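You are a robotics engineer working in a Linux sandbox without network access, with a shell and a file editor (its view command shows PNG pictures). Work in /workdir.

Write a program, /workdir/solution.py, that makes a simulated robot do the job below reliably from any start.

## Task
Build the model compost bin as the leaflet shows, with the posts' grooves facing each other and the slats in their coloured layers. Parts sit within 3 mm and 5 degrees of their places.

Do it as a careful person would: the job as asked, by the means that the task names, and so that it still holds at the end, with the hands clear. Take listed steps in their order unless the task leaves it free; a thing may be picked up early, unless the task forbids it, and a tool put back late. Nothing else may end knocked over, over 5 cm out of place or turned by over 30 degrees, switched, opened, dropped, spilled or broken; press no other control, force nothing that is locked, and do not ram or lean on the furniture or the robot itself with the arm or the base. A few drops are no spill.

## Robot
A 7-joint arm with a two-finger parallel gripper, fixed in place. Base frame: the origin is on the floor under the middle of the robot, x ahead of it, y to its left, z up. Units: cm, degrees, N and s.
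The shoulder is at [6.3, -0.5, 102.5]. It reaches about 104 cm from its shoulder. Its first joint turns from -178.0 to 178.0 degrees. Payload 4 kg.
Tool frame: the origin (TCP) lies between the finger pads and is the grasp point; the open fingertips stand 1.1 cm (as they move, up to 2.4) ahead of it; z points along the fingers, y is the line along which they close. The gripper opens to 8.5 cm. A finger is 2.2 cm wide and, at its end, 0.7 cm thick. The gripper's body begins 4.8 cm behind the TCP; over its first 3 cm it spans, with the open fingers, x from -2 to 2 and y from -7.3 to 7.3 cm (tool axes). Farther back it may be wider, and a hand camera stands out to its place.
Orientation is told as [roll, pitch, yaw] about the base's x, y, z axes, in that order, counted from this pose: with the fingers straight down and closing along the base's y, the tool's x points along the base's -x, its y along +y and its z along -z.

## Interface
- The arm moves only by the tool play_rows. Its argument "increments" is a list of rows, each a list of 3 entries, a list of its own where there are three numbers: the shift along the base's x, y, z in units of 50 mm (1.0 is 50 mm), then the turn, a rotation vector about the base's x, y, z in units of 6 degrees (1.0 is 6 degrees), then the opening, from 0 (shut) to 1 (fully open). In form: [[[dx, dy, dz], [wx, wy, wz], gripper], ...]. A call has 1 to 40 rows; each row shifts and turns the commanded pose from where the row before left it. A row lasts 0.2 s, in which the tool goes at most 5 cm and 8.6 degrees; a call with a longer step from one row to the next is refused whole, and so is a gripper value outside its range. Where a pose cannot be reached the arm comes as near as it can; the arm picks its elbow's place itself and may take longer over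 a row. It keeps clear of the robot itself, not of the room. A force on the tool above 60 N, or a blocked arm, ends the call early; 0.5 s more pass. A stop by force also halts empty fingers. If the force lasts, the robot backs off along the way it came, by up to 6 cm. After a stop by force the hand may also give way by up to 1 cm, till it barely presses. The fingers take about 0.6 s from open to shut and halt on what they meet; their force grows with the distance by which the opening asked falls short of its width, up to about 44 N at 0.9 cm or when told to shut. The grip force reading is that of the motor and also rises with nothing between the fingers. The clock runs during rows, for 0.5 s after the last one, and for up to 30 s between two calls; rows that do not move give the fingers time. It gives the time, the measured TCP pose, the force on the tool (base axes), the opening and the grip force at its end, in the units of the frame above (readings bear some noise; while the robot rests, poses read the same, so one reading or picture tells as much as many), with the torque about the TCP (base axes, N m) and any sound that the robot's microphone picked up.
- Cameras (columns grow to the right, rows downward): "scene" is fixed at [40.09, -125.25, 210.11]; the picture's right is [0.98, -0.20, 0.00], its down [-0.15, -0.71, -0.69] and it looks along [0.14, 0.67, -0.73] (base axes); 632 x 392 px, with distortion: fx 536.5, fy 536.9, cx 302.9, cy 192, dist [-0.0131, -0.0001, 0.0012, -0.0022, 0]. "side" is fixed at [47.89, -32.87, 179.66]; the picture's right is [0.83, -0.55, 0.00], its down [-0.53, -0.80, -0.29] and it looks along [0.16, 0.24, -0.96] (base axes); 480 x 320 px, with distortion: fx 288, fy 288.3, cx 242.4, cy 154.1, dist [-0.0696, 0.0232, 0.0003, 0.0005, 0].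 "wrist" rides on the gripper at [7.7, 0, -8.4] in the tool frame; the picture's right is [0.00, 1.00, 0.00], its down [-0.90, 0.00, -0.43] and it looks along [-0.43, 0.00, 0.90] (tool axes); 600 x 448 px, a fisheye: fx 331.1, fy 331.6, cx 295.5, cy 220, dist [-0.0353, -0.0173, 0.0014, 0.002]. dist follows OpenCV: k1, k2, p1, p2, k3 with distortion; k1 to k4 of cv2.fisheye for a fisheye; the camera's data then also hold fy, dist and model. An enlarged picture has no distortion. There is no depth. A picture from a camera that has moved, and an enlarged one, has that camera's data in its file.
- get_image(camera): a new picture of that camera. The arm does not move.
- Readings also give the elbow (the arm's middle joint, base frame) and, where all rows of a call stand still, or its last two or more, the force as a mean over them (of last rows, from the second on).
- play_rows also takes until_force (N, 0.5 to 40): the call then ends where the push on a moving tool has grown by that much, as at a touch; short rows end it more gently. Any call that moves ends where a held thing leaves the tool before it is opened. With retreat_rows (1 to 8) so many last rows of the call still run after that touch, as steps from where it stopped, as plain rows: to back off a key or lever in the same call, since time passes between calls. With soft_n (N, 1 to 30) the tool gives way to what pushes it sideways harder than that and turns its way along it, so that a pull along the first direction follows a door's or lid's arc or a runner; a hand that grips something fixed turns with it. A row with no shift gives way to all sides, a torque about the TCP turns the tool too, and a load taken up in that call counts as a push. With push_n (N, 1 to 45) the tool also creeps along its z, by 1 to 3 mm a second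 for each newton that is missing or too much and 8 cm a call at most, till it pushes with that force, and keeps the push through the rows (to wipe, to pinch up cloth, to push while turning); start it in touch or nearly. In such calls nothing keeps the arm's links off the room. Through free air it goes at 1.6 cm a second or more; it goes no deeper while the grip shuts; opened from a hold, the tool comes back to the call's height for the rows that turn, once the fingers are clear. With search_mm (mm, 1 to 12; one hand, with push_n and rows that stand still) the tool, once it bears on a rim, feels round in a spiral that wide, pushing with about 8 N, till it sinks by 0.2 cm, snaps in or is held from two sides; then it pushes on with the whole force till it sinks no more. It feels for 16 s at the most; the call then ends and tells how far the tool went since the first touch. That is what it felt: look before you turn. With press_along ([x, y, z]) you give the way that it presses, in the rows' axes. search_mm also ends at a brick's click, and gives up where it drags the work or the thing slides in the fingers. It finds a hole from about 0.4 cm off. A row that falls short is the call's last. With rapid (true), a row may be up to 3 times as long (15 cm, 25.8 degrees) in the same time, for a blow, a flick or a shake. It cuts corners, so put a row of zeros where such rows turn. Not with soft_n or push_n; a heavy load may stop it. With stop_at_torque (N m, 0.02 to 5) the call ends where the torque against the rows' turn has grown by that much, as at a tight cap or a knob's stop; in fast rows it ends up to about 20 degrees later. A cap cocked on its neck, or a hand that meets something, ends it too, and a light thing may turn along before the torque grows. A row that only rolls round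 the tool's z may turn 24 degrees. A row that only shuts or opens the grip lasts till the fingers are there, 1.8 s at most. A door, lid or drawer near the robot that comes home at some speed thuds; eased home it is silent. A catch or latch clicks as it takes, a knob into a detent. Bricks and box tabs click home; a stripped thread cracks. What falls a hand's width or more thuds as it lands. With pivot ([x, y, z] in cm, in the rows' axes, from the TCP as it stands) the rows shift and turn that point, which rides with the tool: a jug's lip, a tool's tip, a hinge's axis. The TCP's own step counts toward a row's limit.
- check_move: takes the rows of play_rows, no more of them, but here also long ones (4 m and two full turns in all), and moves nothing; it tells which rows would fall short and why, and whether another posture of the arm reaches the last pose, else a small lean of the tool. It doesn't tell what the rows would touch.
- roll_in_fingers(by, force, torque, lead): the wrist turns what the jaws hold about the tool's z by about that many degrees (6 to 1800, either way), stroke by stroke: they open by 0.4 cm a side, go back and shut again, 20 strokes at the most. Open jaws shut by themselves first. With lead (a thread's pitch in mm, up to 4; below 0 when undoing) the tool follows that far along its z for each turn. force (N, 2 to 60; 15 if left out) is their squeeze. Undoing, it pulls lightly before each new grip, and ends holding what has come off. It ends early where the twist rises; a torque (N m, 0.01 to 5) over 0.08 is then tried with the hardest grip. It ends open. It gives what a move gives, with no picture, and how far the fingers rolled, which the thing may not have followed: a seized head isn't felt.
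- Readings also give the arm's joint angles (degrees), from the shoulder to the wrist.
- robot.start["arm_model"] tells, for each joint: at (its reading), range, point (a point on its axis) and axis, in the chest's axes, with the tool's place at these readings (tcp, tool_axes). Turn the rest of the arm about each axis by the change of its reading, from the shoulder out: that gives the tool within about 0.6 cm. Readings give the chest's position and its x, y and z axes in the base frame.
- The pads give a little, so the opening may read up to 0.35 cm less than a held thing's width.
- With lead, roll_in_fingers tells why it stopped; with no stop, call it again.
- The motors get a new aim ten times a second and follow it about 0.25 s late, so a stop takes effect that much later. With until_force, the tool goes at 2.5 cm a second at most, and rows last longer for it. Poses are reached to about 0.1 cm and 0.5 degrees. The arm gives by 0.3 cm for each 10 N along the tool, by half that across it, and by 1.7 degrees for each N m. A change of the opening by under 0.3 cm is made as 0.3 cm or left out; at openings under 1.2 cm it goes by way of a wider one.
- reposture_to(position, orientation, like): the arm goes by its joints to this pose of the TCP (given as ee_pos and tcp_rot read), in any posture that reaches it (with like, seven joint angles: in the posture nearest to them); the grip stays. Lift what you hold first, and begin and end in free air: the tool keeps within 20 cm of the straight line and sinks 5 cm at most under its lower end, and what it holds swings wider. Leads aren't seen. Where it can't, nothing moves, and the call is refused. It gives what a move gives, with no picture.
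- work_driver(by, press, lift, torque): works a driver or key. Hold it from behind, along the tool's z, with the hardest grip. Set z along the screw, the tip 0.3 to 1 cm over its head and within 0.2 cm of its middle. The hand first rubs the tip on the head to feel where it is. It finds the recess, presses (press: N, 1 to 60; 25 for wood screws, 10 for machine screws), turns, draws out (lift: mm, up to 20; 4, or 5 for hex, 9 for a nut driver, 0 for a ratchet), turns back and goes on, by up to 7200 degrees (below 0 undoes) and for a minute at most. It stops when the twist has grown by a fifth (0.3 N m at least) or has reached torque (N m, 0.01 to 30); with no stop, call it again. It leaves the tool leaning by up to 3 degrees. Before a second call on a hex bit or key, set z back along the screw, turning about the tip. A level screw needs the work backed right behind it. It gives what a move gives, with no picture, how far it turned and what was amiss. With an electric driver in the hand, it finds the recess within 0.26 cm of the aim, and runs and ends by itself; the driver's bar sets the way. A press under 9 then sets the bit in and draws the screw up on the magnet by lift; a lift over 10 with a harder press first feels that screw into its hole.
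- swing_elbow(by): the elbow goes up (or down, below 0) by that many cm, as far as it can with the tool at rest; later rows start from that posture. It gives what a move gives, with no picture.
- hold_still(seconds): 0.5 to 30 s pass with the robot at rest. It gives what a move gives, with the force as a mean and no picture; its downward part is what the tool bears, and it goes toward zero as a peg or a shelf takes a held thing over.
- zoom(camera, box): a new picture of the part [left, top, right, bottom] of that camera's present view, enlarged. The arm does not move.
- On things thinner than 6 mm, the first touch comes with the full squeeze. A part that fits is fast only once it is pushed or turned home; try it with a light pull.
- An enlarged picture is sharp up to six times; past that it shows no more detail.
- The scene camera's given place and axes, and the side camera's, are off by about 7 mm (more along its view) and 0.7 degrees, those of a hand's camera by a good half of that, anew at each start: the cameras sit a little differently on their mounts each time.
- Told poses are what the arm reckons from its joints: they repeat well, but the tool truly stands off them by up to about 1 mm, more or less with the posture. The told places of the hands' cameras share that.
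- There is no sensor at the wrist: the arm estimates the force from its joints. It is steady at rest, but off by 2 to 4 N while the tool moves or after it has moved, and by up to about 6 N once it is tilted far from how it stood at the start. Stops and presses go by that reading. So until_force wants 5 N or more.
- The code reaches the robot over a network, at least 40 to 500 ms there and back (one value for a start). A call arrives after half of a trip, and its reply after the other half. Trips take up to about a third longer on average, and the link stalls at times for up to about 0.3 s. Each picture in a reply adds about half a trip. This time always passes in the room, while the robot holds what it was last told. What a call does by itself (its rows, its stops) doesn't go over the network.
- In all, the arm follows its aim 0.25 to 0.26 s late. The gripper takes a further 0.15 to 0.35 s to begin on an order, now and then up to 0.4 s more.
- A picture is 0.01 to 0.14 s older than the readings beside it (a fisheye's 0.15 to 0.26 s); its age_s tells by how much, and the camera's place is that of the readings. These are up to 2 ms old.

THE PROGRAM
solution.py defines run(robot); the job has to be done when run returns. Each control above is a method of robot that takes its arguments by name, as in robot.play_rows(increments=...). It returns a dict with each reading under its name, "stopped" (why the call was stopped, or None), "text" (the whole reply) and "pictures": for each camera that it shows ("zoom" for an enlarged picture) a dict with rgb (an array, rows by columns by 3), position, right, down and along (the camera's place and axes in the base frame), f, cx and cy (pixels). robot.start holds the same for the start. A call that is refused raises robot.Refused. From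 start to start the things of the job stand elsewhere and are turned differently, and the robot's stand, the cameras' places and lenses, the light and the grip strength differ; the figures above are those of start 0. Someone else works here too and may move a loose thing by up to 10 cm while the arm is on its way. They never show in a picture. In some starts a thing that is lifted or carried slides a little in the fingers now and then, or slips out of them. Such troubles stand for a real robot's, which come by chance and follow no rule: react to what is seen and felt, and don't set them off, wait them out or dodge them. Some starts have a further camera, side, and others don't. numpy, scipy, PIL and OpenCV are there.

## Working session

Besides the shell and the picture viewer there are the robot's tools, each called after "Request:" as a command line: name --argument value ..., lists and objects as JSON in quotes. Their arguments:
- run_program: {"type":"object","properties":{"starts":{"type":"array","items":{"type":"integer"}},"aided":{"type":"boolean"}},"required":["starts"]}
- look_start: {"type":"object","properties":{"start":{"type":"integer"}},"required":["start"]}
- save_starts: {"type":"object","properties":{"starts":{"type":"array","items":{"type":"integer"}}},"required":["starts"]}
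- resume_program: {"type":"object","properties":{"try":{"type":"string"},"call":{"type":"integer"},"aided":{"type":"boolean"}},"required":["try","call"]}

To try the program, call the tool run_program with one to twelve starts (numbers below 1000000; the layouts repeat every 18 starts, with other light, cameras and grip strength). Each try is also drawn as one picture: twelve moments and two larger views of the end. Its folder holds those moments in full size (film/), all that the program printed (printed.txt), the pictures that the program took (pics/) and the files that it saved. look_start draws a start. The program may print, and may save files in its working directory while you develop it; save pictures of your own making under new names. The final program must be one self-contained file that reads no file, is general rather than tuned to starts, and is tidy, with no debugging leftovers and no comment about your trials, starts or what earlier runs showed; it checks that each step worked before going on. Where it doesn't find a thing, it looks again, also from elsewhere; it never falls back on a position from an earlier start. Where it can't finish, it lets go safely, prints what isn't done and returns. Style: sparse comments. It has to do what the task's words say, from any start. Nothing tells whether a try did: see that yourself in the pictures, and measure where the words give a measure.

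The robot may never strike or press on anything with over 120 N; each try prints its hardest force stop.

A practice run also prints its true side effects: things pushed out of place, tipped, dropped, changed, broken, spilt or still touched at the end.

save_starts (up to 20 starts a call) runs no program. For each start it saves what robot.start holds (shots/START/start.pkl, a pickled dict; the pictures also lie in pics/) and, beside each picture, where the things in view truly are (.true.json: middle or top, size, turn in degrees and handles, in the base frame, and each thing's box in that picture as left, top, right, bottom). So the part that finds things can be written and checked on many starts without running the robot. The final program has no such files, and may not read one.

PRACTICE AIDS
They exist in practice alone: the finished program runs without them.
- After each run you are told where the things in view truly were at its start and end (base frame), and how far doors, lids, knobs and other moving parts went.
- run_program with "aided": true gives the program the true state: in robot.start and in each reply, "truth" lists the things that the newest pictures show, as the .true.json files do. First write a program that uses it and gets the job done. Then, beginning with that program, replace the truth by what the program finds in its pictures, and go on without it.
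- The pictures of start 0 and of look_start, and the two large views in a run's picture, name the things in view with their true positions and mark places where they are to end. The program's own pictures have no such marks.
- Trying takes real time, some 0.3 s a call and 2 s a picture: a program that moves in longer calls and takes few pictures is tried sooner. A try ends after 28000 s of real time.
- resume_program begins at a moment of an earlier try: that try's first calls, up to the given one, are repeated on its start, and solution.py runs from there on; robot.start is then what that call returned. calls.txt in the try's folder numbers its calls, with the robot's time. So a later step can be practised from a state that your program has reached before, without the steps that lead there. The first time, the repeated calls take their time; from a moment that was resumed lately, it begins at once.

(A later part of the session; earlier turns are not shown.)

```bash
cd /workdir && sed -n 1,260p src/g_job.py
```

```text
# ---------------------------------------------------------------- choosing the next move

STAGES = [[('post', k) for k in range(4)], [('tube',)], *[[('slat', k, layer) for k in range(4)] for layer in range(3)],
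          [('lid',)], [('thermometer',)]]
LIFT = {'post': 2.5, 'tube': 2.5, 'slat': 3.8, 'lid': 2.5, 'thermometer': 2.5}
LYING = {'post': ry(90), 'tube': ry(90), 'slat': rx(90), 'lid': rz(0), 'thermometer': ry(90 - REST_TILT)}
REGRASP, HARD, DEAD_END, ANY_COST = 8.0, 24.0, 45.0, 80.0
Drag = namedtuple('Drag', 'at shift')


class Site:
    """Where a part goes: the landmarks that fix the place, how deep the part sinks in, and the cost from there on."""

    def __init__(self, goal, depth=0.0, landmarks=(), key=None, settled=None):
        self.goal, self.depth, self.landmarks, self.key, self.settled, self.cost = goal, depth, landmarks, key, settled or goal, 0.0

    def goals(self, kind):
        return self.goal() @ (yaws(4) if kind == 'post' and not self.key else TWINS[kind])


def upright_at(point, heading):
    return pose(point, rz(heading))


def recess(kind, T, depth, key=None, posture=np.eye(4)):
    mouth = Part(kind, T)
    return Site(lambda: upright_at(mouth.T[:3, 3] - depth * UP, bearing(mouth.T[:3, 0])) @ posture, depth, [mouth], key)


def reach_of(part):
    return norm((part.middle - SHOULDER)[:2])


def handled(part):
    """The pose to take a part in: a far slat is tipped towards the robot within the play of its slot."""
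    away = carry(inv(part.T), SHOULDER)[1]
    if part.kind != 'slat' or not part.upright or abs(away) < 69:
        return part.T
    return part.T @ pose(0.55 * UP, rx(-4 * np.sign(away))) @ pose(-0.55 * UP)


def label(key):
    return '%s slat' % COLOURS[key[2]] if key[0] == 'slat' else key[0]


class Planner(Finder):
    def __init__(self, robot):
        super().__init__(robot)
        self.failed_grasps, self.rescues = [], 3

    def site(self, key):
        kind, base = key[0], self.base.T
        level = base[2, 3]
        if kind == 'post':
            a, b = CORNERS[key[1]]
            return recess('socket', base @ pose([PITCH * a, PITCH * b, 0], rz(90 * key[1])), SOCKET_DEPTH, key)
        if kind == 'tube':
            return recess('hole', base, SOCKET_DEPTH, key)
        if kind == 'slat':
            posts = [self.built['post', k % 4] for k in (key[1], key[1] + 1)]

            def in_grooves():
                a, b = carry(posts[0].T, [0.8, 0, POST_H]), carry(posts[1].T, [0, 0.8, POST_H])
                return upright_at([*(a + b)[:2] / 2, level + SLAT_H * key[2]], bearing(b - a))

            return Site(in_grooves, POST_H - SOCKET_DEPTH - SLAT_H * key[2], posts, key)
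        tube = self.built['tube',]
        height, depth = (POST_H, TUBE_H - POST_H) if kind == 'lid' else (TUBE_H, STEM_L)
        return Site(lambda: upright_at([*carry(tube.T, TUBE_H * UP)[:2], level - SOCKET_DEPTH + height], bearing(base[:3, 0])),
                    depth, [tube], key)

    def to_do(self):
        return [key for keys in STAGES for key in keys if key not in self.built]

    def open_sites(self):
        keys = next((keys for keys in STAGES if any(k not in self.built for k in keys)), [])
        return [self.site(k) for k in keys if k not in self.built]

    def adopt(self):
        """Counts the loose parts that sit in their places as built."""
        for site, part in itertools.product(self.open_sites(), self.loose):
            if part.name == label(site.key) and part in self.loose and site.key not in self.built:
                goal, T = site.goal(), part.T
                if part.kind == 'slat':  # the grooves hide its ends, and leave it no play lengthwise
                    T = shifted(T, -np.clip(carry(inv(goal), part.middle)[0], -1.2, 1.2) * goal[:3, 0])
                off = Solids(placed(goal, part.shape.solids)).distances(carry(T, part.shape.skin)).min(0).max()
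                if off < 0.4 and (part.kind != 'post' or norm(difference(goal, T)[1]) < 5):
                    log('  adopted', site.key, '%.2f' % off, np.r_[difference(nearest(site.goals(part.kind), part.T), part.T)])  #DBG
                    self.loose.remove(part)
                    self.built[site.key], part.T = part, T
                    return self.adopt()

    def things(self, part):
        return [s for p in self.parts() if p is not part and p.kind not in FLAT for s in p.solids()]

    def room_for(self, part, axes):
        """The part's pose with these axes on the roomiest free place, if there is any."""
        holes = [s for r in self.recesses() for s in r.solids(0.6)] if part.kind == 'thermometer' else []
        things, T, found = Solids(self.things(part) + holes), resting(part.shape, axes), []
        for flat in self.flats()[part.kind not in ('post', 'tube'):]:
            for step in itertools.product(np.linspace(-0.8, 0.8, 9), np.linspace(-0.8, 0.8, 9), [0]):
                place = carry(flat.T, step * flat.shape.solids[0][1])
                points = carry(shifted(T, place), part.shape.skin)
                room = things.gap(points, 8.0) if over(flat, points, -0.2).all() else 0
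                if room > 1.0:
                    found.append((self.hazard(place) + strain(pose(place + 5 * UP, attitude(0))) - room / 2, place))
        return shifted(T, min(found, key=lambda f: f[0])[1]) if found else None

    def empty_recesses(self, part):
        things = Solids(self.things(part))
        return [r for r in self.recesses() if r.kind == RECESSES[part.kind] and things.gap(r.skin + UP) > 0.8]

    def rests(self, part):
        """Sites to put a part down and take it anew, each list a step further from the bin."""
        if part.kind in RECESSES:
            empty = sorted(self.empty_recesses(part), key=lambda r: abs(reach_of(r) - 52))
            yield [recess(r.kind, r.T, SLOT_DEPTH) for r in empty[:4]]
            if part.kind == 'slat' or part.T[2, 2] < -0.9:
                on_end = resting(part.shape, ry(-90) if part.kind == 'slat' else rx(180))
                yield [recess(r.kind, r.T, SLOT_DEPTH, None, on_end) for r in empty]
        sites = []
        for heading in range(0, {'slat': 180, 'lid': 90}.get(part.kind, 360), 30):
            T = self.room_for(part, rz(heading) @ LYING[part.kind])
            if T is not None:
                sites.append(Site(lambda T=T: T))
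                if part.kind == 'thermometer' and part.T[2, 2] < -0.5:
                    rim = -DIAL_R * T[2, :3] * [1, 1, 0]
                    tip_up = T @ pose(rim, ry(REST_TILT + 10)) @ pose(-rim)
                    tip_up = raised(tip_up, carry(T, part.shape.skin)[:, 2].min() - carry(tip_up, part.shape.skin)[:, 2].min())
                    sites.append(Site(lambda T=tip_up: T, settled=lambda T=T: T))
        yield sites

    def clearance(self, part, T):
        """How far a part must rise from T to come free."""
        world, points = self.world(part), carry(T, part.shape.skin)
        return next((h for h in np.arange(LIFT[part.kind], 12, 0.5) if world.gap(points + h * UP) > 0.1), LIFT[part.kind])

    def transfer(self, part, T, sites, bound):
        """Cost, grasp, goal and site of the cheapest move of a part from T, or as it is held."""
        options = [(goal, site) for site in sites if site.cost < bound for goal in site.goals(part.kind)]
        if not options:
            return None
        world, grasps = self.world(part), GRASPS[part.kind]
        if T is None:
            grasps, lift, around = Grasp(inv(self.grip)[None], [self.arm.width], np.zeros(1)), 0, None
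        else:
            lift, around = self.clearance(part, T), world.plus(placed(T, part.shape.solids))
            for failed in self.failed_grasps:
                unlike = norm((T @ grasps.G - failed) * [3, 3, 3, 0.5], axis=(1, 2))
                grasps = grasps._replace(cost=grasps.cost + 6 * np.exp(-unlike ** 2))
        best = best_transfer(T, lift, grasps, [goal for goal, _ in options], [site.cost for _, site in options],
                             sites[0].depth, around, world, bound)
        return best and (*best[:2], *options[best[2]])

    def journey(self, part, T, sites, direct=True):
        """The first move of the cheapest way to one of the sites, with as many rests as it takes."""
        levels = [sites]
        best = self.transfer(part, T, sites, ANY_COST) if direct else None
        rests = self.rests(part)
        while not best or best[0] > REGRASP * len(levels):
            level = next(rests, None)
            if level is None:
                break
            for rest in level:
                onward = DEAD_END
                for later in levels:
                    onward = (self.transfer(part, rest.settled(), later, onward) or [onward])[0]
                rest.cost = REGRASP + onward
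            levels.append(level)
            best = self.transfer(part, T, level, best[0] if best else ANY_COST) or best
        return best

    def make_room(self, stuck):
        """A move that takes a slat away from a part that the hand cannot get at, or frees a near slot for a parked one."""
        def distance(thing):
            return reach_of(thing) if stuck.parked else Solids(thing.solids()).gap(stuck.skin, 30.0)

        slats = [p for p in self.loose if p.kind == 'slat' and p.upright and p is not stuck and (stuck.parked or distance(p) < 9)]
        for slat in sorted(slats, key=distance):
            sites = []
            for r in self.empty_recesses(slat):
                if distance(r) > distance(slat) + 3:
                    sites.append(recess(r.kind, r.T, SLOT_DEPTH))
                    sites[-1].cost = 40 / distance(r)
            move = self.transfer(slat, handled(slat), sites, ANY_COST)
            if move:
                return slat, move
        return None

    def free_shifts(self, part):
        """The shifts that a low part can make on its floor, the most promising first."""
        world, points, found = self.world(part), part.skin + 0.3 * UP, []
        things, least = Solids(self.things(part)), min(0.1, world.gap(points) - 0.05)
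        if least < -0.3 or np.ptp(points[:, 2]) > 4:
            return []
        for way in unit(ring(1, 0, 18)[:, 0]):
            for length in range(1, 15):
                shift = length * way
                if (world.gap(points + shift) < least or self.floor(part.middle + shift + way) != self.floor(part.middle)
                        or way[0] < 0 and (points + shift)[:, 0].min() < self.front()):
                    break
                if length % 2 == 0:
                    room = things.gap(points + shift, 7.0) + things.gap(part.middle[None] + shift, 9.0)
                    found.append((length / 3 - room + self.hazard(part.middle + shift) / 5, shift))
        return [shift for _, shift in sorted(found, key=lambda f: f[0])]

    def drag_for(self, part, sites):
        """How the shut fingertips can draw a part to where the hand gets at it."""
        world, length = self.world(part), np.ptp(part.shape.skin, axis=0).argmax()
        spots = part.middle + np.outer([0, -2, 2, -4, 4] if part.kind == 'slat' else [0], part.T[:3, length]) + 5 * UP
        if part.kind == 'thermometer':
            spots = carry(part.T, [[0, 0, DIAL_H / 2]]) + 5 * UP
        spots = spots - np.outer(Solids(part.solids()).hit(spots, -UP), UP)
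        leans, tries = range(-40, 41, 10), 12
        poses = np.array([raised(backed(pose(spot, attitude(heading, lean)), fingertip(0)), 1.1 * abs(np.sin(np.radians(lean))))
                          for spot in spots for heading in range(0, 360, 15) for lean in leans])
        costs = effort(poses, BACK_OFF) + norm(poses[:, :2, 3] - part.middle[:2], axis=1) / 4
        poses = [poses[k] for k in np.argsort(costs) if costs[k] < ANY_COST
                 and cramped(world, [backed(poses[k], d) for d in (0, 2.5, BACK_OFF)], 0) < 2]
        for shift in self.free_shifts(part):
            at = next((T for T in poses if strain(shifted(T, shift)) < 4 and cramped(
                world, line(T, shifted(T, shift), shifted(T, shift + 4 * UP)), 0) < 2), None)
            if at is not None:
                if self.journey(part, shifted(part.T, 0.85 * shift), sites):
                    return Drag(at, shift)
                tries -= 1
            if not tries:
                break
        return None

    def rescue(self):
        """A move that gets the thermometer out of a corner that the finished bin would close."""
        part = next((p for p in self.loose if p.kind == 'thermometer'), None)
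        if not part or not self.rescues or any(key[0] == 'slat' for key in self.built):
            return None
        loose, built, rests = self.loose, self.built, next(self.rests(part))
        self.loose, self.built = [part], dict(built)
        for key in self.to_do()[:-1]:
            self.built[key] = Part(key[0], self.site(key).goal())
        easy = (self.journey(part, part.T, self.open_sites()) or [HARD])[0] < HARD
        for rest in [] if easy else rests:
            rest.cost = (self.transfer(part, rest.settled(), self.open_sites(), HARD) or [HARD])[0]
        self.loose, self.built = loose, built
        move = None if easy else self.transfer(part, part.T, rests, ANY_COST)
        self.rescues -= bool(move)
        return move and (part, move)

    def plan(self):
        """The part to move next and its move; stray parts go first, then the hardest to reach."""
        sites = self.open_sites()
        parts = sorted((p for p in self.loose if p.name == label(sites[0].key)),
                       key=lambda p: (not over(self.base, p.middle), p.upright, -reach_of(p)))
        if not parts:
            self.unsure = True
            raise Trouble('no %s is in view' % label(sites[0].key))
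        for part in parts:
            move = self.journey(part, handled(part), sites)
            if move and part.parked and move[3].cost > DEAD_END:
```

```bash
cd /workdir && sed -n 260,510p src/g_job.py
```

```text
            if move and part.parked and move[3].cost > DEAD_END:
                continue
            move = move or self.drag_for(part, sites)
            if move:
                return part, move
        plan = self.make_room(parts[0])
        if not plan:
            self.lose(parts[0])
            raise Trouble('the hand cannot get at the %s' % parts[0].name)
        return plan


# ---------------------------------------------------------------- picking and placing

# The points of each part that enter first, and how far they may be off.
LEADING = {'post': (rectangle(1.2, 1.2, 0), 0.08), 'tube': ([[0, 0, 0]], 0.08), 'lid': ([[0, 0, 0]], 0.12),
           'slat': (rectangle(6.35, 0.3, 0), 0.18), 'thermometer': ([[0, 0, -STEM_L]], 0.25)}
PROBES = [(0, 0), (0, 0), (1, 0), (-1, 0), (0, 0.7), (0, -0.7), (2, 0), (-2, 0)]
MAX_SETBACKS, MAX_IDLE_STEPS = 5, 24


class Job(Planner):
    def pick(self, part, grasp):
        """Returns False, with the hand empty, if the part has to be planned for again."""
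        arm = self.arm
        arm.set_opening(grasp.width + PLAY)
        if self.inspect(handled(part) @ grasp.G, [part]) > 1.0:
            return False
        seen_from, at = arm.tool, handled(part) @ grasp.G
        self.travel(backed(at, BACK_OFF))
        if norm(difference(seen_from, arm.tool)[0]) > 4:
            known, change = part.T, self.measure(part)
            if change is None or change > 0.6:
                self.lose(part)
                return False
            part.T = known

        def give_up(reason):
            arm.set_opening(grasp.width + PLAY)
            self.held = None
            self.failed_grasps.append(at)
            self.lose(part)
            arm.move(backed(arm.aim, BACK_OFF), pace=1.5)
            raise Trouble(reason % part.name)

        to_the_floor = 0.22 if grasp.width in (SLAT_H, 2 * STEM_R) else 0.0
        if not arm.follow([raised(at, -to_the_floor)], 0.5, until_force=12):
            give_up('the hand met something on the way to the %s')
        arm.set_opening(0)
        log('  closed', arm.width, arm.reply['finger_force'], arm.force, np.r_[difference(at, arm.tool)])  #DBG
        if not max(0.1, grasp.width - 0.45) < arm.width < grasp.width + 0.25:
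            give_up('the fingers missed the %s')
        self.held, self.grip = part, pose(carry(inv(arm.tool), at[:3, 3]) * [1, 0, 1]) @ inv(grasp.G)
        arm.loaded, part.parked, self.slack = True, False, 0.0
        way_out = self.clearance(part, part.T) * (handled(part)[:3, 2] if part.upright else UP)
        if not arm.follow([shifted(arm.aim, way_out)], 0.5, until_force=25):
            give_up('the %s did not come up with the hand')
        return True

    def drag(self, part, at, shift):
        arm = self.arm
        arm.set_opening(0)
        self.travel(backed(at, BACK_OFF))
        self.lose(part)
        arm.follow([at, raised(at, -0.25)], 0.5, until_force=6)
        log('  touch', np.r_[difference(at, arm.tool)], arm.force)  #DBG
        if norm(difference(at, arm.tool)[0]) < 0.6:
            arm.follow([shifted(arm.aim, shift)], 0.5, push_n=7, press_along=[0, 0, -1])
            log('  dragged', shift, np.r_[difference(at, arm.tool)], arm.force)  #DBG
            arm.aim, part.T = arm.tool, shifted(part.T, shift)
        arm.move(raised(arm.aim, 4.0), pace=1.5)

    def lower(self, goal, depth):
        """Feels the held part in through the mouth and down; returns how high over its seat it stopped."""
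        arm, middle = self.arm, self.held.shape.middle
        sag = arm.tool[2, 3] - arm.aim[2, 3]

        def height(tool):
            return (carry(tool @ self.grip, middle) - carry(goal, middle))[2]

        for level in [*np.arange(depth - 0.45, 0.5, -1.6), -0.25]:
            free = arm.follow([raised(arm.aim, level - height(arm.aim) - sag)], 0.3, until_force=14)
            log('    h %.2f' % level, np.r_[difference(arm.aim, arm.tool)], arm.force, arm.reply['wrist_torque'])  #DBG
            if not free or height(arm.tool) - level > 0.22:
                break
        return height(arm.tool)

    def check_grip(self, goal, depth, levelled=False):
        """Returns whether the held part sits as it did; gives up if the hand has no more room at the goal."""
        steady = self.measure_grip(levelled)
        way_in = line(raised(goal, depth) @ inv(self.grip), goal @ inv(self.grip))
        if not clear(way_in, hand_skin(self.arm.width), self.world(), -0.25):
            raise Trouble('the %s has shifted too far in the fingers' % self.held.name)
        return steady

    def square_up(self, goal, depth):
        """Rests a slat on the tops of its posts, which sets it level and at a known height in the fingers."""
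        arm, outwards = self.arm, unit((goal[:3, 3] - self.base.middle) * [1, 1, 0])
        rest = shifted(goal, (depth + 0.06) * UP + 0.78 * outwards)
        self.travel(raised(rest, 1.5) @ inv(self.grip))
        arm.follow([raised(arm.aim, -3.0)], 0.3, until_force=12)
        x, y, z = (arm.tool @ self.grip)[:3, 3]
        log('   squared', (arm.tool @ self.grip - rest)[:3, 3], arm.force)  #DBG
        levelled = abs(z - rest[2, 3]) < 0.8
        if levelled:
            self.grip = inv(arm.tool) @ pose([x, y, rest[2, 3]], rest[:3, :3])
        arm.move(raised(arm.aim, rest[2, 3] + 2.0 - (arm.aim @ self.grip)[2, 3]), pace=1.5)
        self.check_grip(goal, depth, levelled)

    def insert(self, site, goal):
        arm, part = self.arm, self.held
        points, play = LEADING[part.kind]
        if slant(goal[:3, 2]) > 5:
            points = part.shape.skin[carry(resting(part.shape, goal[:3, :3]), part.shape.skin)[:, 2] < 0.05]
        for attempt, probe in enumerate(PROBES):
            if site.landmarks:
                self.inspect(raised(goal, site.depth) @ inv(self.grip), site.landmarks)
            else:
                self.travel(raised(goal, 3) @ inv(self.grip))
            goal = nearest(site.goals(part.kind), goal)
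            steady = self.check_grip(goal, site.depth) and not attempt
            steady = upset(self, steady)  #DBG
            if part.kind == 'slat' and site.key and not steady:
                self.square_up(goal, site.depth)
            above = raised(goal, site.depth + 0.8) @ inv(self.grip)
            above = shifted(above, rz(bearing(above[:3, 1]) - 90) @ [*probe, 0] * play)
            self.travel(above)
            if site.landmarks:
                arm.settle(above, carry(self.grip, points), 0.3 * play)
            short = self.lower(goal, site.depth)
            log('  lowered to %.2f' % short, probe)  #DBG
            if short < np.clip(0.4 * site.depth, 0.5, 0.9):
                return goal
            arm.follow([raised(arm.aim, above[2, 3] + 3.0 - arm.aim[2, 3])], 0.6)
            self.measure_grip()
        raise Trouble('the %s does not go in' % part.name)

    def release(self, T, rise):
        arm = self.arm
        arm.follow([raised(arm.aim, max(0.0, arm.tool[2, 3] - arm.aim[2, 3] - 0.05))])
        self.held.T, self.held = T, None
        arm.set_opening(arm.width + 1.0)
        arm.move(raised(arm.aim, rise), pace=1.5)

    def place(self, goal, site):
        """Puts the held part in a site, and looks at how it sits."""
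        part = self.held
        part.hints = [part.T, goal]
        goal = self.insert(site, goal)
        tool = self.arm.tool
        self.release(site.settled() @ inv(site.goal()) @ goal, max(4.0, site.depth + 1.5) if part.kind == 'slat' else 4.0)
        part.parked = site.cost > DEAD_END
        if site.key:
            self.inspect(tool, [part], fitted=True)
            self.adopt()
        if part in self.loose:
            self.lose(part)

    def let_go(self):
        """Lowers the held part till it touches, and opens the hand."""
        arm, part = self.arm, self.held
        low = carry(arm.aim, self.load())[:, 2].min()
        arm.follow([raised(arm.aim, TABLE - 0.3 - low)], 0.5, until_force=8)
        self.release(arm.tool @ self.grip, 4.0)
        self.lose(part)

    def put_down(self, anywhere):
        part, move = self.held, None
        if not anywhere:
            self.measure_grip()
            move = self.journey(part, None, self.open_sites(), False)
        note_move(self, part, move)  #DBG
        if move:
            return self.place(*move[2:])
        T = self.room_for(part, (self.arm.tool @ self.grip)[:3, :3])
        if T is not None:
            self.travel(raised(T, 3 + self.slack) @ inv(self.grip))
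        self.let_go()

    def withdraw(self):
        """Raises the hand clear, and finds out whether it still holds its part."""
        arm, part = self.arm, self.held
        arm.loaded = False
        arm.follow([arm.aim] * 3)
        if part and arm.width < 0.1:
            part.hints, part.T, self.held = [part.T] + part.hints[-1:], arm.tool @ self.grip, None
            self.lose(part)
        if self.held:
            arm.loaded = True
            arm.follow([raised(arm.aim, self.clearance(part, arm.tool @ self.grip))], 0.6, until_force=25)
        else:
            above = lifted(arm.aim, arm.aim[2, 3] + TABLE + 20 - carry(arm.aim, self.body())[:, 2].min())
            arm.follow([raised(arm.aim, 2.0)] + ([] if above is None else [above]), 2.0, until_force=25)

    def step(self):
        self.refresh()
        self.adopt()
        save_state(self)  #DBG
        if self.open_sites():
            part, move = self.rescue() or self.plan()
            note_move(self, part, move)  #DBG
            if isinstance(move, Drag):
                self.drag(part, *move)
            elif self.pick(part, move[1]):
                self.place(*move[2:])

    def build(self):
        """Works through the leaflet; returns why it gave up, if it did."""
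        setbacks, idle, least, reason = 0, 0, len(self.to_do()), 'no headway'
        restore(self)  #DBG
        while self.to_do() and setbacks <= MAX_SETBACKS and idle <= MAX_IDLE_STEPS:
            try:
                if setbacks:
                    self.withdraw()
                if self.held:
                    self.put_down(setbacks > 2)
                else:
                    self.step()
                setbacks = 0
            except Exception as trouble:
                log('TROUBLE', repr(trouble), 't', self.arm.reply['time_s'], 'call', DBG['calls'], self.arm.tool[:3, 3])  #DBG
                print('trouble:', trouble)  #DBG
                setbacks, reason = setbacks + 1, trouble
            idle, least = (0, len(self.to_do())) if len(self.to_do()) < least else (idle + 1, least)
        return reason

    def finish(self):
        for action in (self.withdraw, lambda: self.held and self.let_go(), self.withdraw):
                action()


def run(robot):
    robot = start_log(robot)  #DBG
    job = Job(robot)
    try:  #DBG
        reason = job.build()
        job.finish()
    finally:  #DBG
        end_log(job)  #DBG
    if job.to_do():
        print('Not done (%s): %s' % (reason, ', '.join(map(label, job.to_do()))))
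```

```bash
cd /workdir && cat t_tip4.py t_tip2.py t_sw.py off.py; cat src/z_dbg.py; cat ed.py build.py an.sh
```

```text
from t_tip2 import *
from t_sw import views_of_run
import sys
out=[]; sol.log=lambda *a:out.append(a)
rng=np.random.default_rng(int(sys.argv[1]))
amp=float(sys.argv[2])
items=[(n,v,g['T'],g['pads']) for n,v,g in grips()]
for run,c in (('100',633),('101',613)):
    v=views_of_run('029_start'+run,'030_start'+run,[c],3.52)[0]
    items.append((run,v,v.tool@inv(family(3.6,[0],[72],[([0,0,1.3],1.0,0)])[0].G),v.tool@pose([0,0,fingertip(3.52)-1])))
tiles=[]; t0=time.time()
for name,v,T0,pads in items:
    T=shifted(swings(T0,pads[:3,1],[rng.uniform(-amp,amp)])[0],pads[:3,[0,2]]@rng.uniform(-0.6,0.6,2)*(amp>0))
    F,s=fit_by_tip(v,T,IN_HAND*[1,1,1,6,1,6],pads)
    a=difference(T0,F)[1]@pads[:3,1]
    if s and (abs(a)>3 or s<0.75): print(name,'%.2f %.1f'%(s,a),out[-1])
    tiles.append(tile(v,F,T0,'%s %.2f %.1f'%(name,s,a)))
print((time.time()-t0)/len(items)); sheet(tiles)
from off import *
import os,json
def grips():
    for r in sorted(glob.glob('runs/01[5-9]_*')+glob.glob('runs/02[0128]_*')+glob.glob('runs/03[0-9]_*')):
        if not os.path.exists(r+'/dbg.pkl'): continue
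        try: d=load(r.split('/')[1])
        except Exception: continue
        for g in d.get('grips') or []:
            if g['kind']=='thermometer' and g['found'][2,2]>0.5 and d['shots'][g['shot']][2]>2: yield r[-2:],d['view'](g['shot']),g
def tile(v,T,T0,txt):
    tip=carry(T,[[0,0,-STEM_L]])[0]; uv=v.project(tip); s=v.scale(tip)
    k=50/s*1.0
    M=np.array([[k,0,80-k*uv[0]],[0,k,80-k*uv[1]]])
    im=cv2.warpAffine(v.rgb,M,(160,160),flags=cv2.INTER_CUBIC)
    for S,c in ((T0,(0,200,255)),(T,(255,0,255))):
        cv2.circle(im,tuple((v.project(carry(S,-STEM_L*UP))@M[:,:2].T+M[:,2]).astype(int)),2,c,-1)
    im=np.ascontiguousarray(im[::-1,::-1,::-1]); cv2.putText(im,txt,(2,14),0,0.45,(0,255,255),1); return im
def sheet(tiles,n=10):
    tiles+=[tiles[0]*0]*(-len(tiles)%n)
    cv2.imwrite('view/t.png',np.vstack([np.hstack(tiles[k:k+n]) for k in range(0,len(tiles),n)]))
if __name__=='__main__':
    tiles=[]
    for name,v,g in grips():
        T=fit_tip(v,g['found'],g['pads']); stem,ending,k=DBG['tip']
        d=np.zeros(6) if T is None else np.r_[difference(np.eye(4),inv(g['pads'])@T@inv(g['T'])@g['pads'])]
        tiles.append(tile(v,g['found'] if T is None else T,g['found'],'%s %.2f %s'%(name,ending[k],'NONE' if T is None else '%.1f %.1f'%(d[4],d[3]))))
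    sheet(tiles)
from off import *
import json
sol.log=lambda *a:None
def views_of_run(run,like,calls_wanted,width):
    d=load(like)
    calls=[l.split() for l in open(f'runs/{run}/calls.txt')]
    pc=[int(c[0]) for c in calls if c[-1] in('zoom','get_image')]
    files=[f for f in sorted(glob.glob(f'runs/{run}/pics/*.png'),key=lambda f:int(f.split('/')[-1].split('_')[0])) if not f.split('/')[-1].startswith('000')]
    out=[]
    for c in calls_wanted:
        f=files[pc.index(c)]; shot=json.load(open(f[:-3]+'json')); shot={k:np.array(v) if isinstance(v,list) else v for k,v in shot.items()}
        v=View(dict(shot,rgb=cv2.imread(f)[:,:,::-1].copy()),d['mount'],(),d['white'])
        v.tool=v.told@inv(d['camera']); v.hand=placed(v.tool,hand_solids(width)); v.width=width; out.append(v)
    return out
if __name__=='__main__':
  sh=SHAPES['thermometer']; ims=[]
  for run,cs in (('100',(633,642,645,655,658)),('101',(613,620,623,630,633))):
    grip=inv(family(3.6,[0],[72],[([0,0,1.3],1.0,0)])[0].G); row=[]
    for v in views_of_run('029_start'+run,'030_start'+run,cs,3.52):
        pads=v.tool@pose([0,0,fingertip(3.52)-1]); T=v.tool@grip
        F,s=fit_held([v],sh,T,IN_HAND*[1,1,1,6,1,6],pads)
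        tip=fit_tip(v,F,pads)
        f=lambda F:np.r_[difference(np.eye(4),inv(pads)@F@inv(T)@pads)]
        print(run,'%.2f'%s,f(F),tip is not None and f(tip))
        grip=inv(v.tool)@F
        row.append(cv2.resize(overlay(v,[(sh,F,(),(255,0,0))]),(400,400)))
    ims.append(np.hstack(row))
  cv2.imwrite('view/t.png',np.vstack(ims))
from sol import *
import sol,glob,pickle,types
def load(run):
    d=pickle.load(open(f'/workdir/runs/{run}/dbg.pkl','rb'))
    files=[f for f in sorted(glob.glob(f'/workdir/runs/{run}/pics/*.png'),key=lambda f:int(f.split('/')[-1].split('_')[0])) if not f.split('/')[-1].startswith('000')]
    files=files[len(files)-len(d['shots']):]
    white=next(iter(d['states'].values()))['white'] if d['states'] else d.get('white')
    def view(k):
        shot,tool,width=d['shots'][k][:3]
        v=View(dict(shot,rgb=cv2.imread(files[k])[:,:,::-1].copy()),d['mount'],placed(tool,hand_solids(width),0.1),white)
        v.tool=tool; v.width=width
        return v
    d['view']=view; d['files']=files; d['white']=white
    return d
def bare(d,survey=0):
    j=Job.__new__(Job); j.mount=d['mount']; j.camera=d['camera']; j.calibrated=True; j.white=d['white']
    j.base=None; j.fixtures=[]; j.loose=[]; j.built={}; j.held=j.grip=None; j.homes=[]; j.lost={}; j.unsure=False; j.failed_grasps=[]; j.rescues=3; j.slack=0.0
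    j.arm=types.SimpleNamespace(reply=dict(time_s=0),width=0); j.robot=types.SimpleNamespace(last={})
    for kind,col,T in (d['surveys'][survey] if isinstance(survey,int) else survey):
        p=Part(kind,T,col)
        if kind=='base': j.base=p
        elif kind in('rack','tray','holder'): j.fixtures.append(p)
        else: j.loose.append(p)
    for part, board in itertools.product(j.loose, j.fixtures):
        if part.kind in RECESSES and part.upright and board.kind in FLAT and over(board, part.middle):
            j.homes.append((RECESSES[part.kind], board.kind, inv(board.T) @ raised(part.T, SLOT_DEPTH)))
    return j
DBG['dir']='/workdir/view'


def overlay(v, items, sc=1):
    im = cv2.resize(v.rgb, None, fx=sc, fy=sc, interpolation=cv2.INTER_CUBIC)
    for shape, T, others, col in items:
        for a, b in (v.project(carry(T, v.visible(shape, T, others))) + 0.5) * sc - 0.5:
            a, b = a + 0.2 * (b - a), b + 0.2 * (a - b)
            cv2.line(im, tuple((a * 16).astype(int)), tuple((b * 16).astype(int)), col, 1, cv2.LINE_AA, 4)
    return np.ascontiguousarray(im[::-1, ::-1, ::-1])


import os, pickle, time
np.set_printoptions(precision=2, suppress=True, linewidth=200)
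DBG = dict(n=0, lines=[], shots=[], t0=time.time(), dir='.')


RESUME = None
DBG['calls'] = 0


class Counted:
    def __init__(self, robot):
        self.robot, self.start, self.Refused, self.last = robot, robot.start, robot.Refused, None

    def __getattr__(self, name):
        def call(**k):
            t = time.time()
            self.last = getattr(self.robot, name)(**k)
            DBG['calls'] += 1
            DBG['wait'] = DBG.get('wait', 0) + time.time() - t
            return self.last
        return call


def start_log(robot):
    DBG.update(n=0, lines=[], shots=[], grips=[], states={}, t0=time.time(), calls=0)
    return Counted(robot)


def save_state(job):
    def pack(p):
        return (p.kind, p.colour, p.T)
    if job.base and not job.held:
        DBG['states'][DBG['calls']] = dict(base=pack(job.base), fixtures=list(map(pack, job.fixtures)), loose=list(map(pack, job.loose)),
                                           built={k: pack(p) for k, p in job.built.items()}, homes=list(job.homes), mount=job.mount, white=job.white)


def unpack_state(job, st):
    def part(t):
        return Part(t[0], t[2], t[1])
    job.base, job.fixtures, job.loose = part(st['base']), list(map(part, st['fixtures'])), list(map(part, st['loose']))
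    job.built = {k: part(t) for k, t in st['built'].items()}
    job.homes, job.mount, job.white, job.calibrated = st['homes'], st['mount'], st['white'], True


def restore(job):
    if RESUME is None:
        return
    import base64
    st, stale = pickle.loads(base64.b64decode(RESUME))
    unpack_state(job, st)
    job.arm.opening = job.arm.width
    job.unsure = stale


def keep_grip(part, T, sigma, pads, found, scene):
    truth = [t for t in (scene.robot.last.get('truth') or []) if norm(np.array(t.get('centre', t.get('middle', [0, 0, 0]))) - carry(T, part.shape.middle)) < 2.5]
    DBG['grips'].append(dict(shot=len(DBG['shots']) - 1, kind=part.kind, T=T, sigma=sigma, pads=pads, found=found, truth=truth))
    if truth:
        c = np.array(truth[0].get('centre', truth[0].get('middle')))
        log('     truth - prior', pads[:3, :3].T @ (c - carry(T, part.shape.middle)), 'truth - found', pads[:3, :3].T @ (c - carry(found, part.shape.middle)), {k: v for k, v in truth[0].items() if k not in ('name', 'centre', 'box', 'middle')})


def log(*a):
    DBG['lines'].append(' '.join(str(x) for x in a))
    with open(DBG['dir'] + '/log.txt', 'a') as f:
        f.write(DBG['lines'][-1] + '\n')


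def keep_shot(shot, scene):
    DBG['shots'].append(({k: v for k, v in shot.items() if k != 'rgb'}, scene.arm.tool, scene.arm.width))


def show(tag, views, shape, T0, T, others, share, frame=None, always=False):
    if not always and (len(views) > 3 or views and views[0].fisheye is not None):
        log('  (%s share %.2f)' % (tag, share), T[:3, 3], '%.1f' % bearing(T[:3, 0]))
        return
    DBG['n'] += 1
    d = np.array(difference(T0, T))
    if frame is not None:
        M = inv(frame) @ T @ inv(T0) @ frame
        d = np.array(difference(np.eye(4), M))
    log('  [%03d] %s share %.2f' % (DBG['n'], tag, share), 'shot', len(DBG['shots']), T[:3, 3], '%.1f' % bearing(T[:3, 0]), 'moved', d.ravel())
    if views:
        im = np.hstack([overlay(v, [(shape, T, others, (255, 0, 0))]) for v in views])
        cv2.putText(im, '%03d %s %.2f' % (DBG['n'], tag, share), (4, 18), 0, 0.6, (255, 0, 255), 2)
        cv2.imwrite(DBG['dir'] + '/f%03d.jpg' % DBG['n'], im, [1, 88])


def show_all(scene, views):
    DBG['n'] += 1
    ims = [overlay(v, [(p.shape, p.T, scene.screens(p), (255, 0, 0)) for p in scene.parts()]) for v in views]
    ims = [cv2.copyMakeBorder(im, 0, 600 - im.shape[0], 0, 600 - im.shape[1], 0) for im in ims]
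    ims += [ims[0] * 0] * (-len(ims) % 4)
    cv2.imwrite(DBG['dir'] + '/f%03d.jpg' % DBG['n'], np.vstack([np.hstack(ims[k:k + 4]) for k in range(0, len(ims), 4)]), [1, 88])
    log('  [%03d] survey' % DBG['n'], sorted(p.name for p in scene.parts()), 'real %.0f' % (time.time() - DBG['t0']))
    DBG.setdefault('surveys', []).append([(p.kind, p.colour, p.T) for p in scene.parts()])


def note_reply(reply):
    extra = [l for l in reply['text'].splitlines() if any(w in l.lower() for w in ('sound', 'thud', 'click', 'short', 'left the', 'slid', 'slip'))]
    if reply['stopped'] or extra:
        log('   !! t %.1f' % reply['time_s'], reply['stopped'], extra)


def end_log(job):
    pickle.dump(dict(shots=DBG['shots'], mount=job.mount, camera=job.camera, surveys=DBG.get('surveys'), grips=DBG['grips'], states=DBG['states'], lumps=DBG.get('lumps'), white=job.white), open('dbg.pkl', 'wb'))
    print('built', len(job.built), 'real %.0f s' % (time.time() - DBG['t0']), 'waiting %.0f' % DBG['wait'], 'sim', job.arm.reply['time_s'], 'pics', len(DBG['shots']))


def pack_scene(job):
    return [(p.kind, p.colour, p.T) for p in job.parts()]


def truth_of(job):
    return job.robot.last.get('truth') or []


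def true_place(job, part, T):
    c = carry(T, part.shape.middle)
    near = [t for t in truth_of(job) if part.kind in t.get('name', '')]
    if not near:
        return ''
    t = min(near, key=lambda t: norm(np.array(t.get('centre', t.get('middle'))) - c))
    return 'truth - found %s %s' % (np.array(t.get('centre', t.get('middle'))) - c, {k: v for k, v in t.items() if k not in ('centre', 'box', 'middle')})


def note_lump(job, part, views, votes, centre, found):
    log('   lump', part.name, centre, 'shots', len(DBG['shots']) - len(views), len(DBG['shots']), found and (found[0], found[1][2]))
    DBG.setdefault('lumps', []).append(dict(shots=list(range(len(DBG['shots']) - len(views), len(DBG['shots']))), kind=part.kind, colour=part.colour,
                                            T=part.T, hints=list(part.hints), centre=centre, scene=pack_scene(job), truth=truth_of(job)))


def note_move(job, part, move):
    if isinstance(move, Drag):
        log('== drag', part.name, part.middle, move.shift, 'lean %.0f' % (180 - slant(move.at[:3, 2])), 'heading %.0f' % bearing(move.at[:3, 0]), move.at[:3, 3],
            't', job.arm.reply['time_s'], 'real %.0f' % (time.time() - DBG['t0']), 'call', DBG['calls'])
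    elif move:
        cost, grasp, goal, site = move
        at = job.arm.tool if job.held else part.T @ grasp.G
        log('==', site.key or 'rest z%.0f %s' % (slant(goal[:3, 2]), goal[:2, 3]), part.name, part.middle, 'z%.0f' % slant(part.T[:3, 2]), 'cost %.1f' % cost,
            'leans %.0f %.0f' % tuple((180 - slant(T[:3, 2])) * np.sign(T[2, 0] + 0.001) for T in (at, goal @ grasp.G)), 'w %.1f' % grasp.width, grasp.G[:3, 3],
            't', job.arm.reply['time_s'], 'real %.0f' % (time.time() - DBG['t0']), 'call', DBG['calls'])


DROPS = {}


def note_path(job, path):
    """Practice harness: lets go of the load somewhere along chosen carries."""
    if not job.held or len(path) < 4:
        return
    low = [carry(T, job.load())[:, 2].min() - TABLE for T in path]
    log('   carry', len(path), 'heights %.1f %.1f %.1f' % (min(low), np.median(low), max(low)))
    seed = int(abs(job.robot.start['ee_pos'][0] * 1000 + job.mount[0] * 1e6))
    rng = DBG.setdefault('rng', np.random.default_rng(seed))
    name = job.held.kind
    if job.held.upright and rng.random() < DROPS.get(name, 0) and DBG.get('dropped', 0) < DROPS.get('most', 99):
        DBG['dropped'] = DBG.get('dropped', 0) + 1
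        k = int(rng.integers(1, len(path) + 1))
        arm = job.arm
        rows = []
        for A, B in zip([arm.aim] + path[:k], path[:k]):
            shift, turn = difference(A, B)
            n = int(max(norm(shift) / 3.0, norm(turn) / 8)) + 1
            rows += [[(shift / n / 5).tolist(), (turn / n / 6).tolist(), 0.0]] * n
        for r in range(max(0, len(rows) - 2), len(rows)):
            rows[r] = rows[r][:2] + [min(1.0, (arm.width + 1.5) / FULL_OPENING)]
        rows += [[[0, 0, 0], [0, 0, 0], rows[-1][2]]] * 4 + [[[0, 0, 0], [0, 0, 0], 0.0]] * 5
        for r in range(0, len(rows), 40):
            arm.read(job.robot.play_rows(increments=rows[r:r + 40]))
        arm.aim = arm.tool
        log('   HARNESS dropped the', job.held.name, 'at', k, 'of', len(path), arm.tool[:3, 3], 'height %.1f' % low[k - 1])
        raise Trouble('harness drop')


UPSET = False


def upset(job, steady):
    if not UPSET or job.held.kind != 'slat':
        return steady
    rng = np.random.default_rng(DBG['calls'])
    pads = pose([0, 0, fingertip(job.arm.width) - 1.0])
    x, z, p = rng.uniform(-0.25, 0.25), rng.uniform(-0.4, 0.4), rng.uniform(-4, 4)
    log('   upset %.2f %.2f %.1f' % (x, z, p))
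    job.grip = pads @ pose([x, 0, z], ry(p)) @ inv(pads) @ job.grip
    return False
def sub(f,a,b):
    f='/workdir/src/'+f; s=open(f).read(); assert s.count(a)==1,(f,s.count(a),a); open(f,'w').write(s.replace(a,b))
def cut(f,a,b,new):
    """replace from the start of a up to (not including) b"""
    f='/workdir/src/'+f; s=open(f).read(); assert s.count(a)==1,(f,s.count(a),a); i=s.index(a); k=s.index(b,i+1) if b else len(s); open(f,'w').write(s[:i]+new+s[k:])
import glob,sys,re
dev='--final' not in sys.argv
txt=''.join(open(f).read() for f in sorted(glob.glob('/workdir/src/[a-y]_*.py')))
if dev:
    import os
    txt+=''.join(open(f).read() for f in sorted(glob.glob('/workdir/src/z_*.py')))
    open('/workdir/sol.py','w').write(txt)
    if '--drops' in sys.argv:
        txt=txt.replace('DROPS = {}','DROPS = dict(%s)'%sys.argv[sys.argv.index('--drops')+1])
    if '--upset' in sys.argv: txt=txt.replace('UPSET = False','UPSET = True')
    if '--stop' in sys.argv: txt=txt.replace('while self.to_do() and','while len(self.built) < %s and self.to_do() and'%sys.argv[sys.argv.index('--stop')+1])
    if '--resume' in sys.argv:
        import pickle,base64
        run,call=sys.argv[sys.argv.index('--resume')+1:][:2]
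        st=pickle.load(open(f'/workdir/runs/{run}/dbg.pkl','rb'))['states']
        k=max(c for c in st if c<=int(call)); print('state of call',k,'built',len(st[k]['built']))
        txt=txt.replace('RESUME = None','RESUME = %r'%base64.b64encode(pickle.dumps((st[k],'--stale' in sys.argv))))
else:
    txt=''.join(l for l in txt.splitlines(True) if '#DBG' not in l)
    txt=txt.replace('        reason = job.build()\n        job.finish()','    reason = job.build()\n    job.finish()')
if '--lib' not in sys.argv: open('/workdir/solution.py','w').write(txt)
print(len(txt.splitlines()),'lines')
#!/bin/bash
# short account of the unusual events in runs
for r in "$@"; do echo "-- $r"; grep -n "TROUBLE\|keep\|lowered to [1-9]\|^== rest\|^== drag" runs/$r/log.txt | grep -v "^1[0-9][0-9]:   keep thermometer" | sed -E 's/ real [0-9]+//; s/ +/ /g' | cut -c1-135; done
```

```bash
cd /workdir && cp final_v2f.py solution.py && python build.py --lib && python t_tip4.py 0 0
```

```text
2301 lines
14 0.74 0.5 ('     by tip', [('0.62', '1.5'), ('0.74', '0.5'), ('0.69', '1.2'), ('0.00', '-17.6'), ('0.00', '-19.8'), ('0.00', '20.2'), ('0.72', '9.7')])
t0 0.73 -0.3 ('     by tip', [('0.73', '-0.3'), ('0.73', '-0.2'), ('0.73', '-0.3'), ('0.00', '-21.5'), ('0.00', '-20.5'), ('0.00', '41.7'), ('0.00', '43.8')])
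64 0.83 4.4 ('     by tip', [('0.83', '4.4'), ('0.00', '16.1'), ('0.83', '4.5'), ('0.00', '-18.3'), ('0.00', '-21.6'), ('0.00', '21.8'), ('0.00', '23.9')])
83 0.70 5.3 ('     by tip', [('0.70', '5.3'), ('0.00', '16.3'), ('0.60', '3.6'), ('0.00', '-18.0'), ('0.00', '-19.3'), ('0.00', '17.9'), ('0.00', '20.0')])
88 0.87 4.0 ('     by tip', [('0.87', '4.0'), ('0.87', '4.0'), ('0.87', '4.0'), ('0.00', '-17.6'), ('0.00', '-23.8'), ('0.00', '45.5'), ('0.00', '43.8')])
88 0.79 4.1 ('     by tip', [('0.79', '4.1'), ('0.77', '4.3'), ('0.79', '4.1'), ('0.00', '-17.1'), ('0.00', '-21.9'), ('0.00', '43.8'), ('0.00', '46.0')])
88 0.80 4.4 ('     by tip', [('0.80', '4.4'), ('0.79', '4.1'), ('0.80', '4.4'), ('0.00', '-17.4'), ('0.00', '-19.4'), ('0.00', '43.9'), ('0.00', '46.1')])
88 0.83 3.9 ('     by tip', [('0.77', '4.1'), ('0.83', '3.9'), ('0.77', '4.1'), ('0.00', '-17.4'), ('0.00', '-21.6'), ('0.00', '45.7'), ('0.00', '43.8')])
100 0.71 -1.6 ('     by tip', [('0.62', '-1.8'), ('0.71', '-1.6'), ('0.00', '7.7'), ('0.57', '-6.5'), ('0.00', '-19.8'), ('0.00', '42.4'), ('0.00', '43.9')])
0.5985153271601751
```

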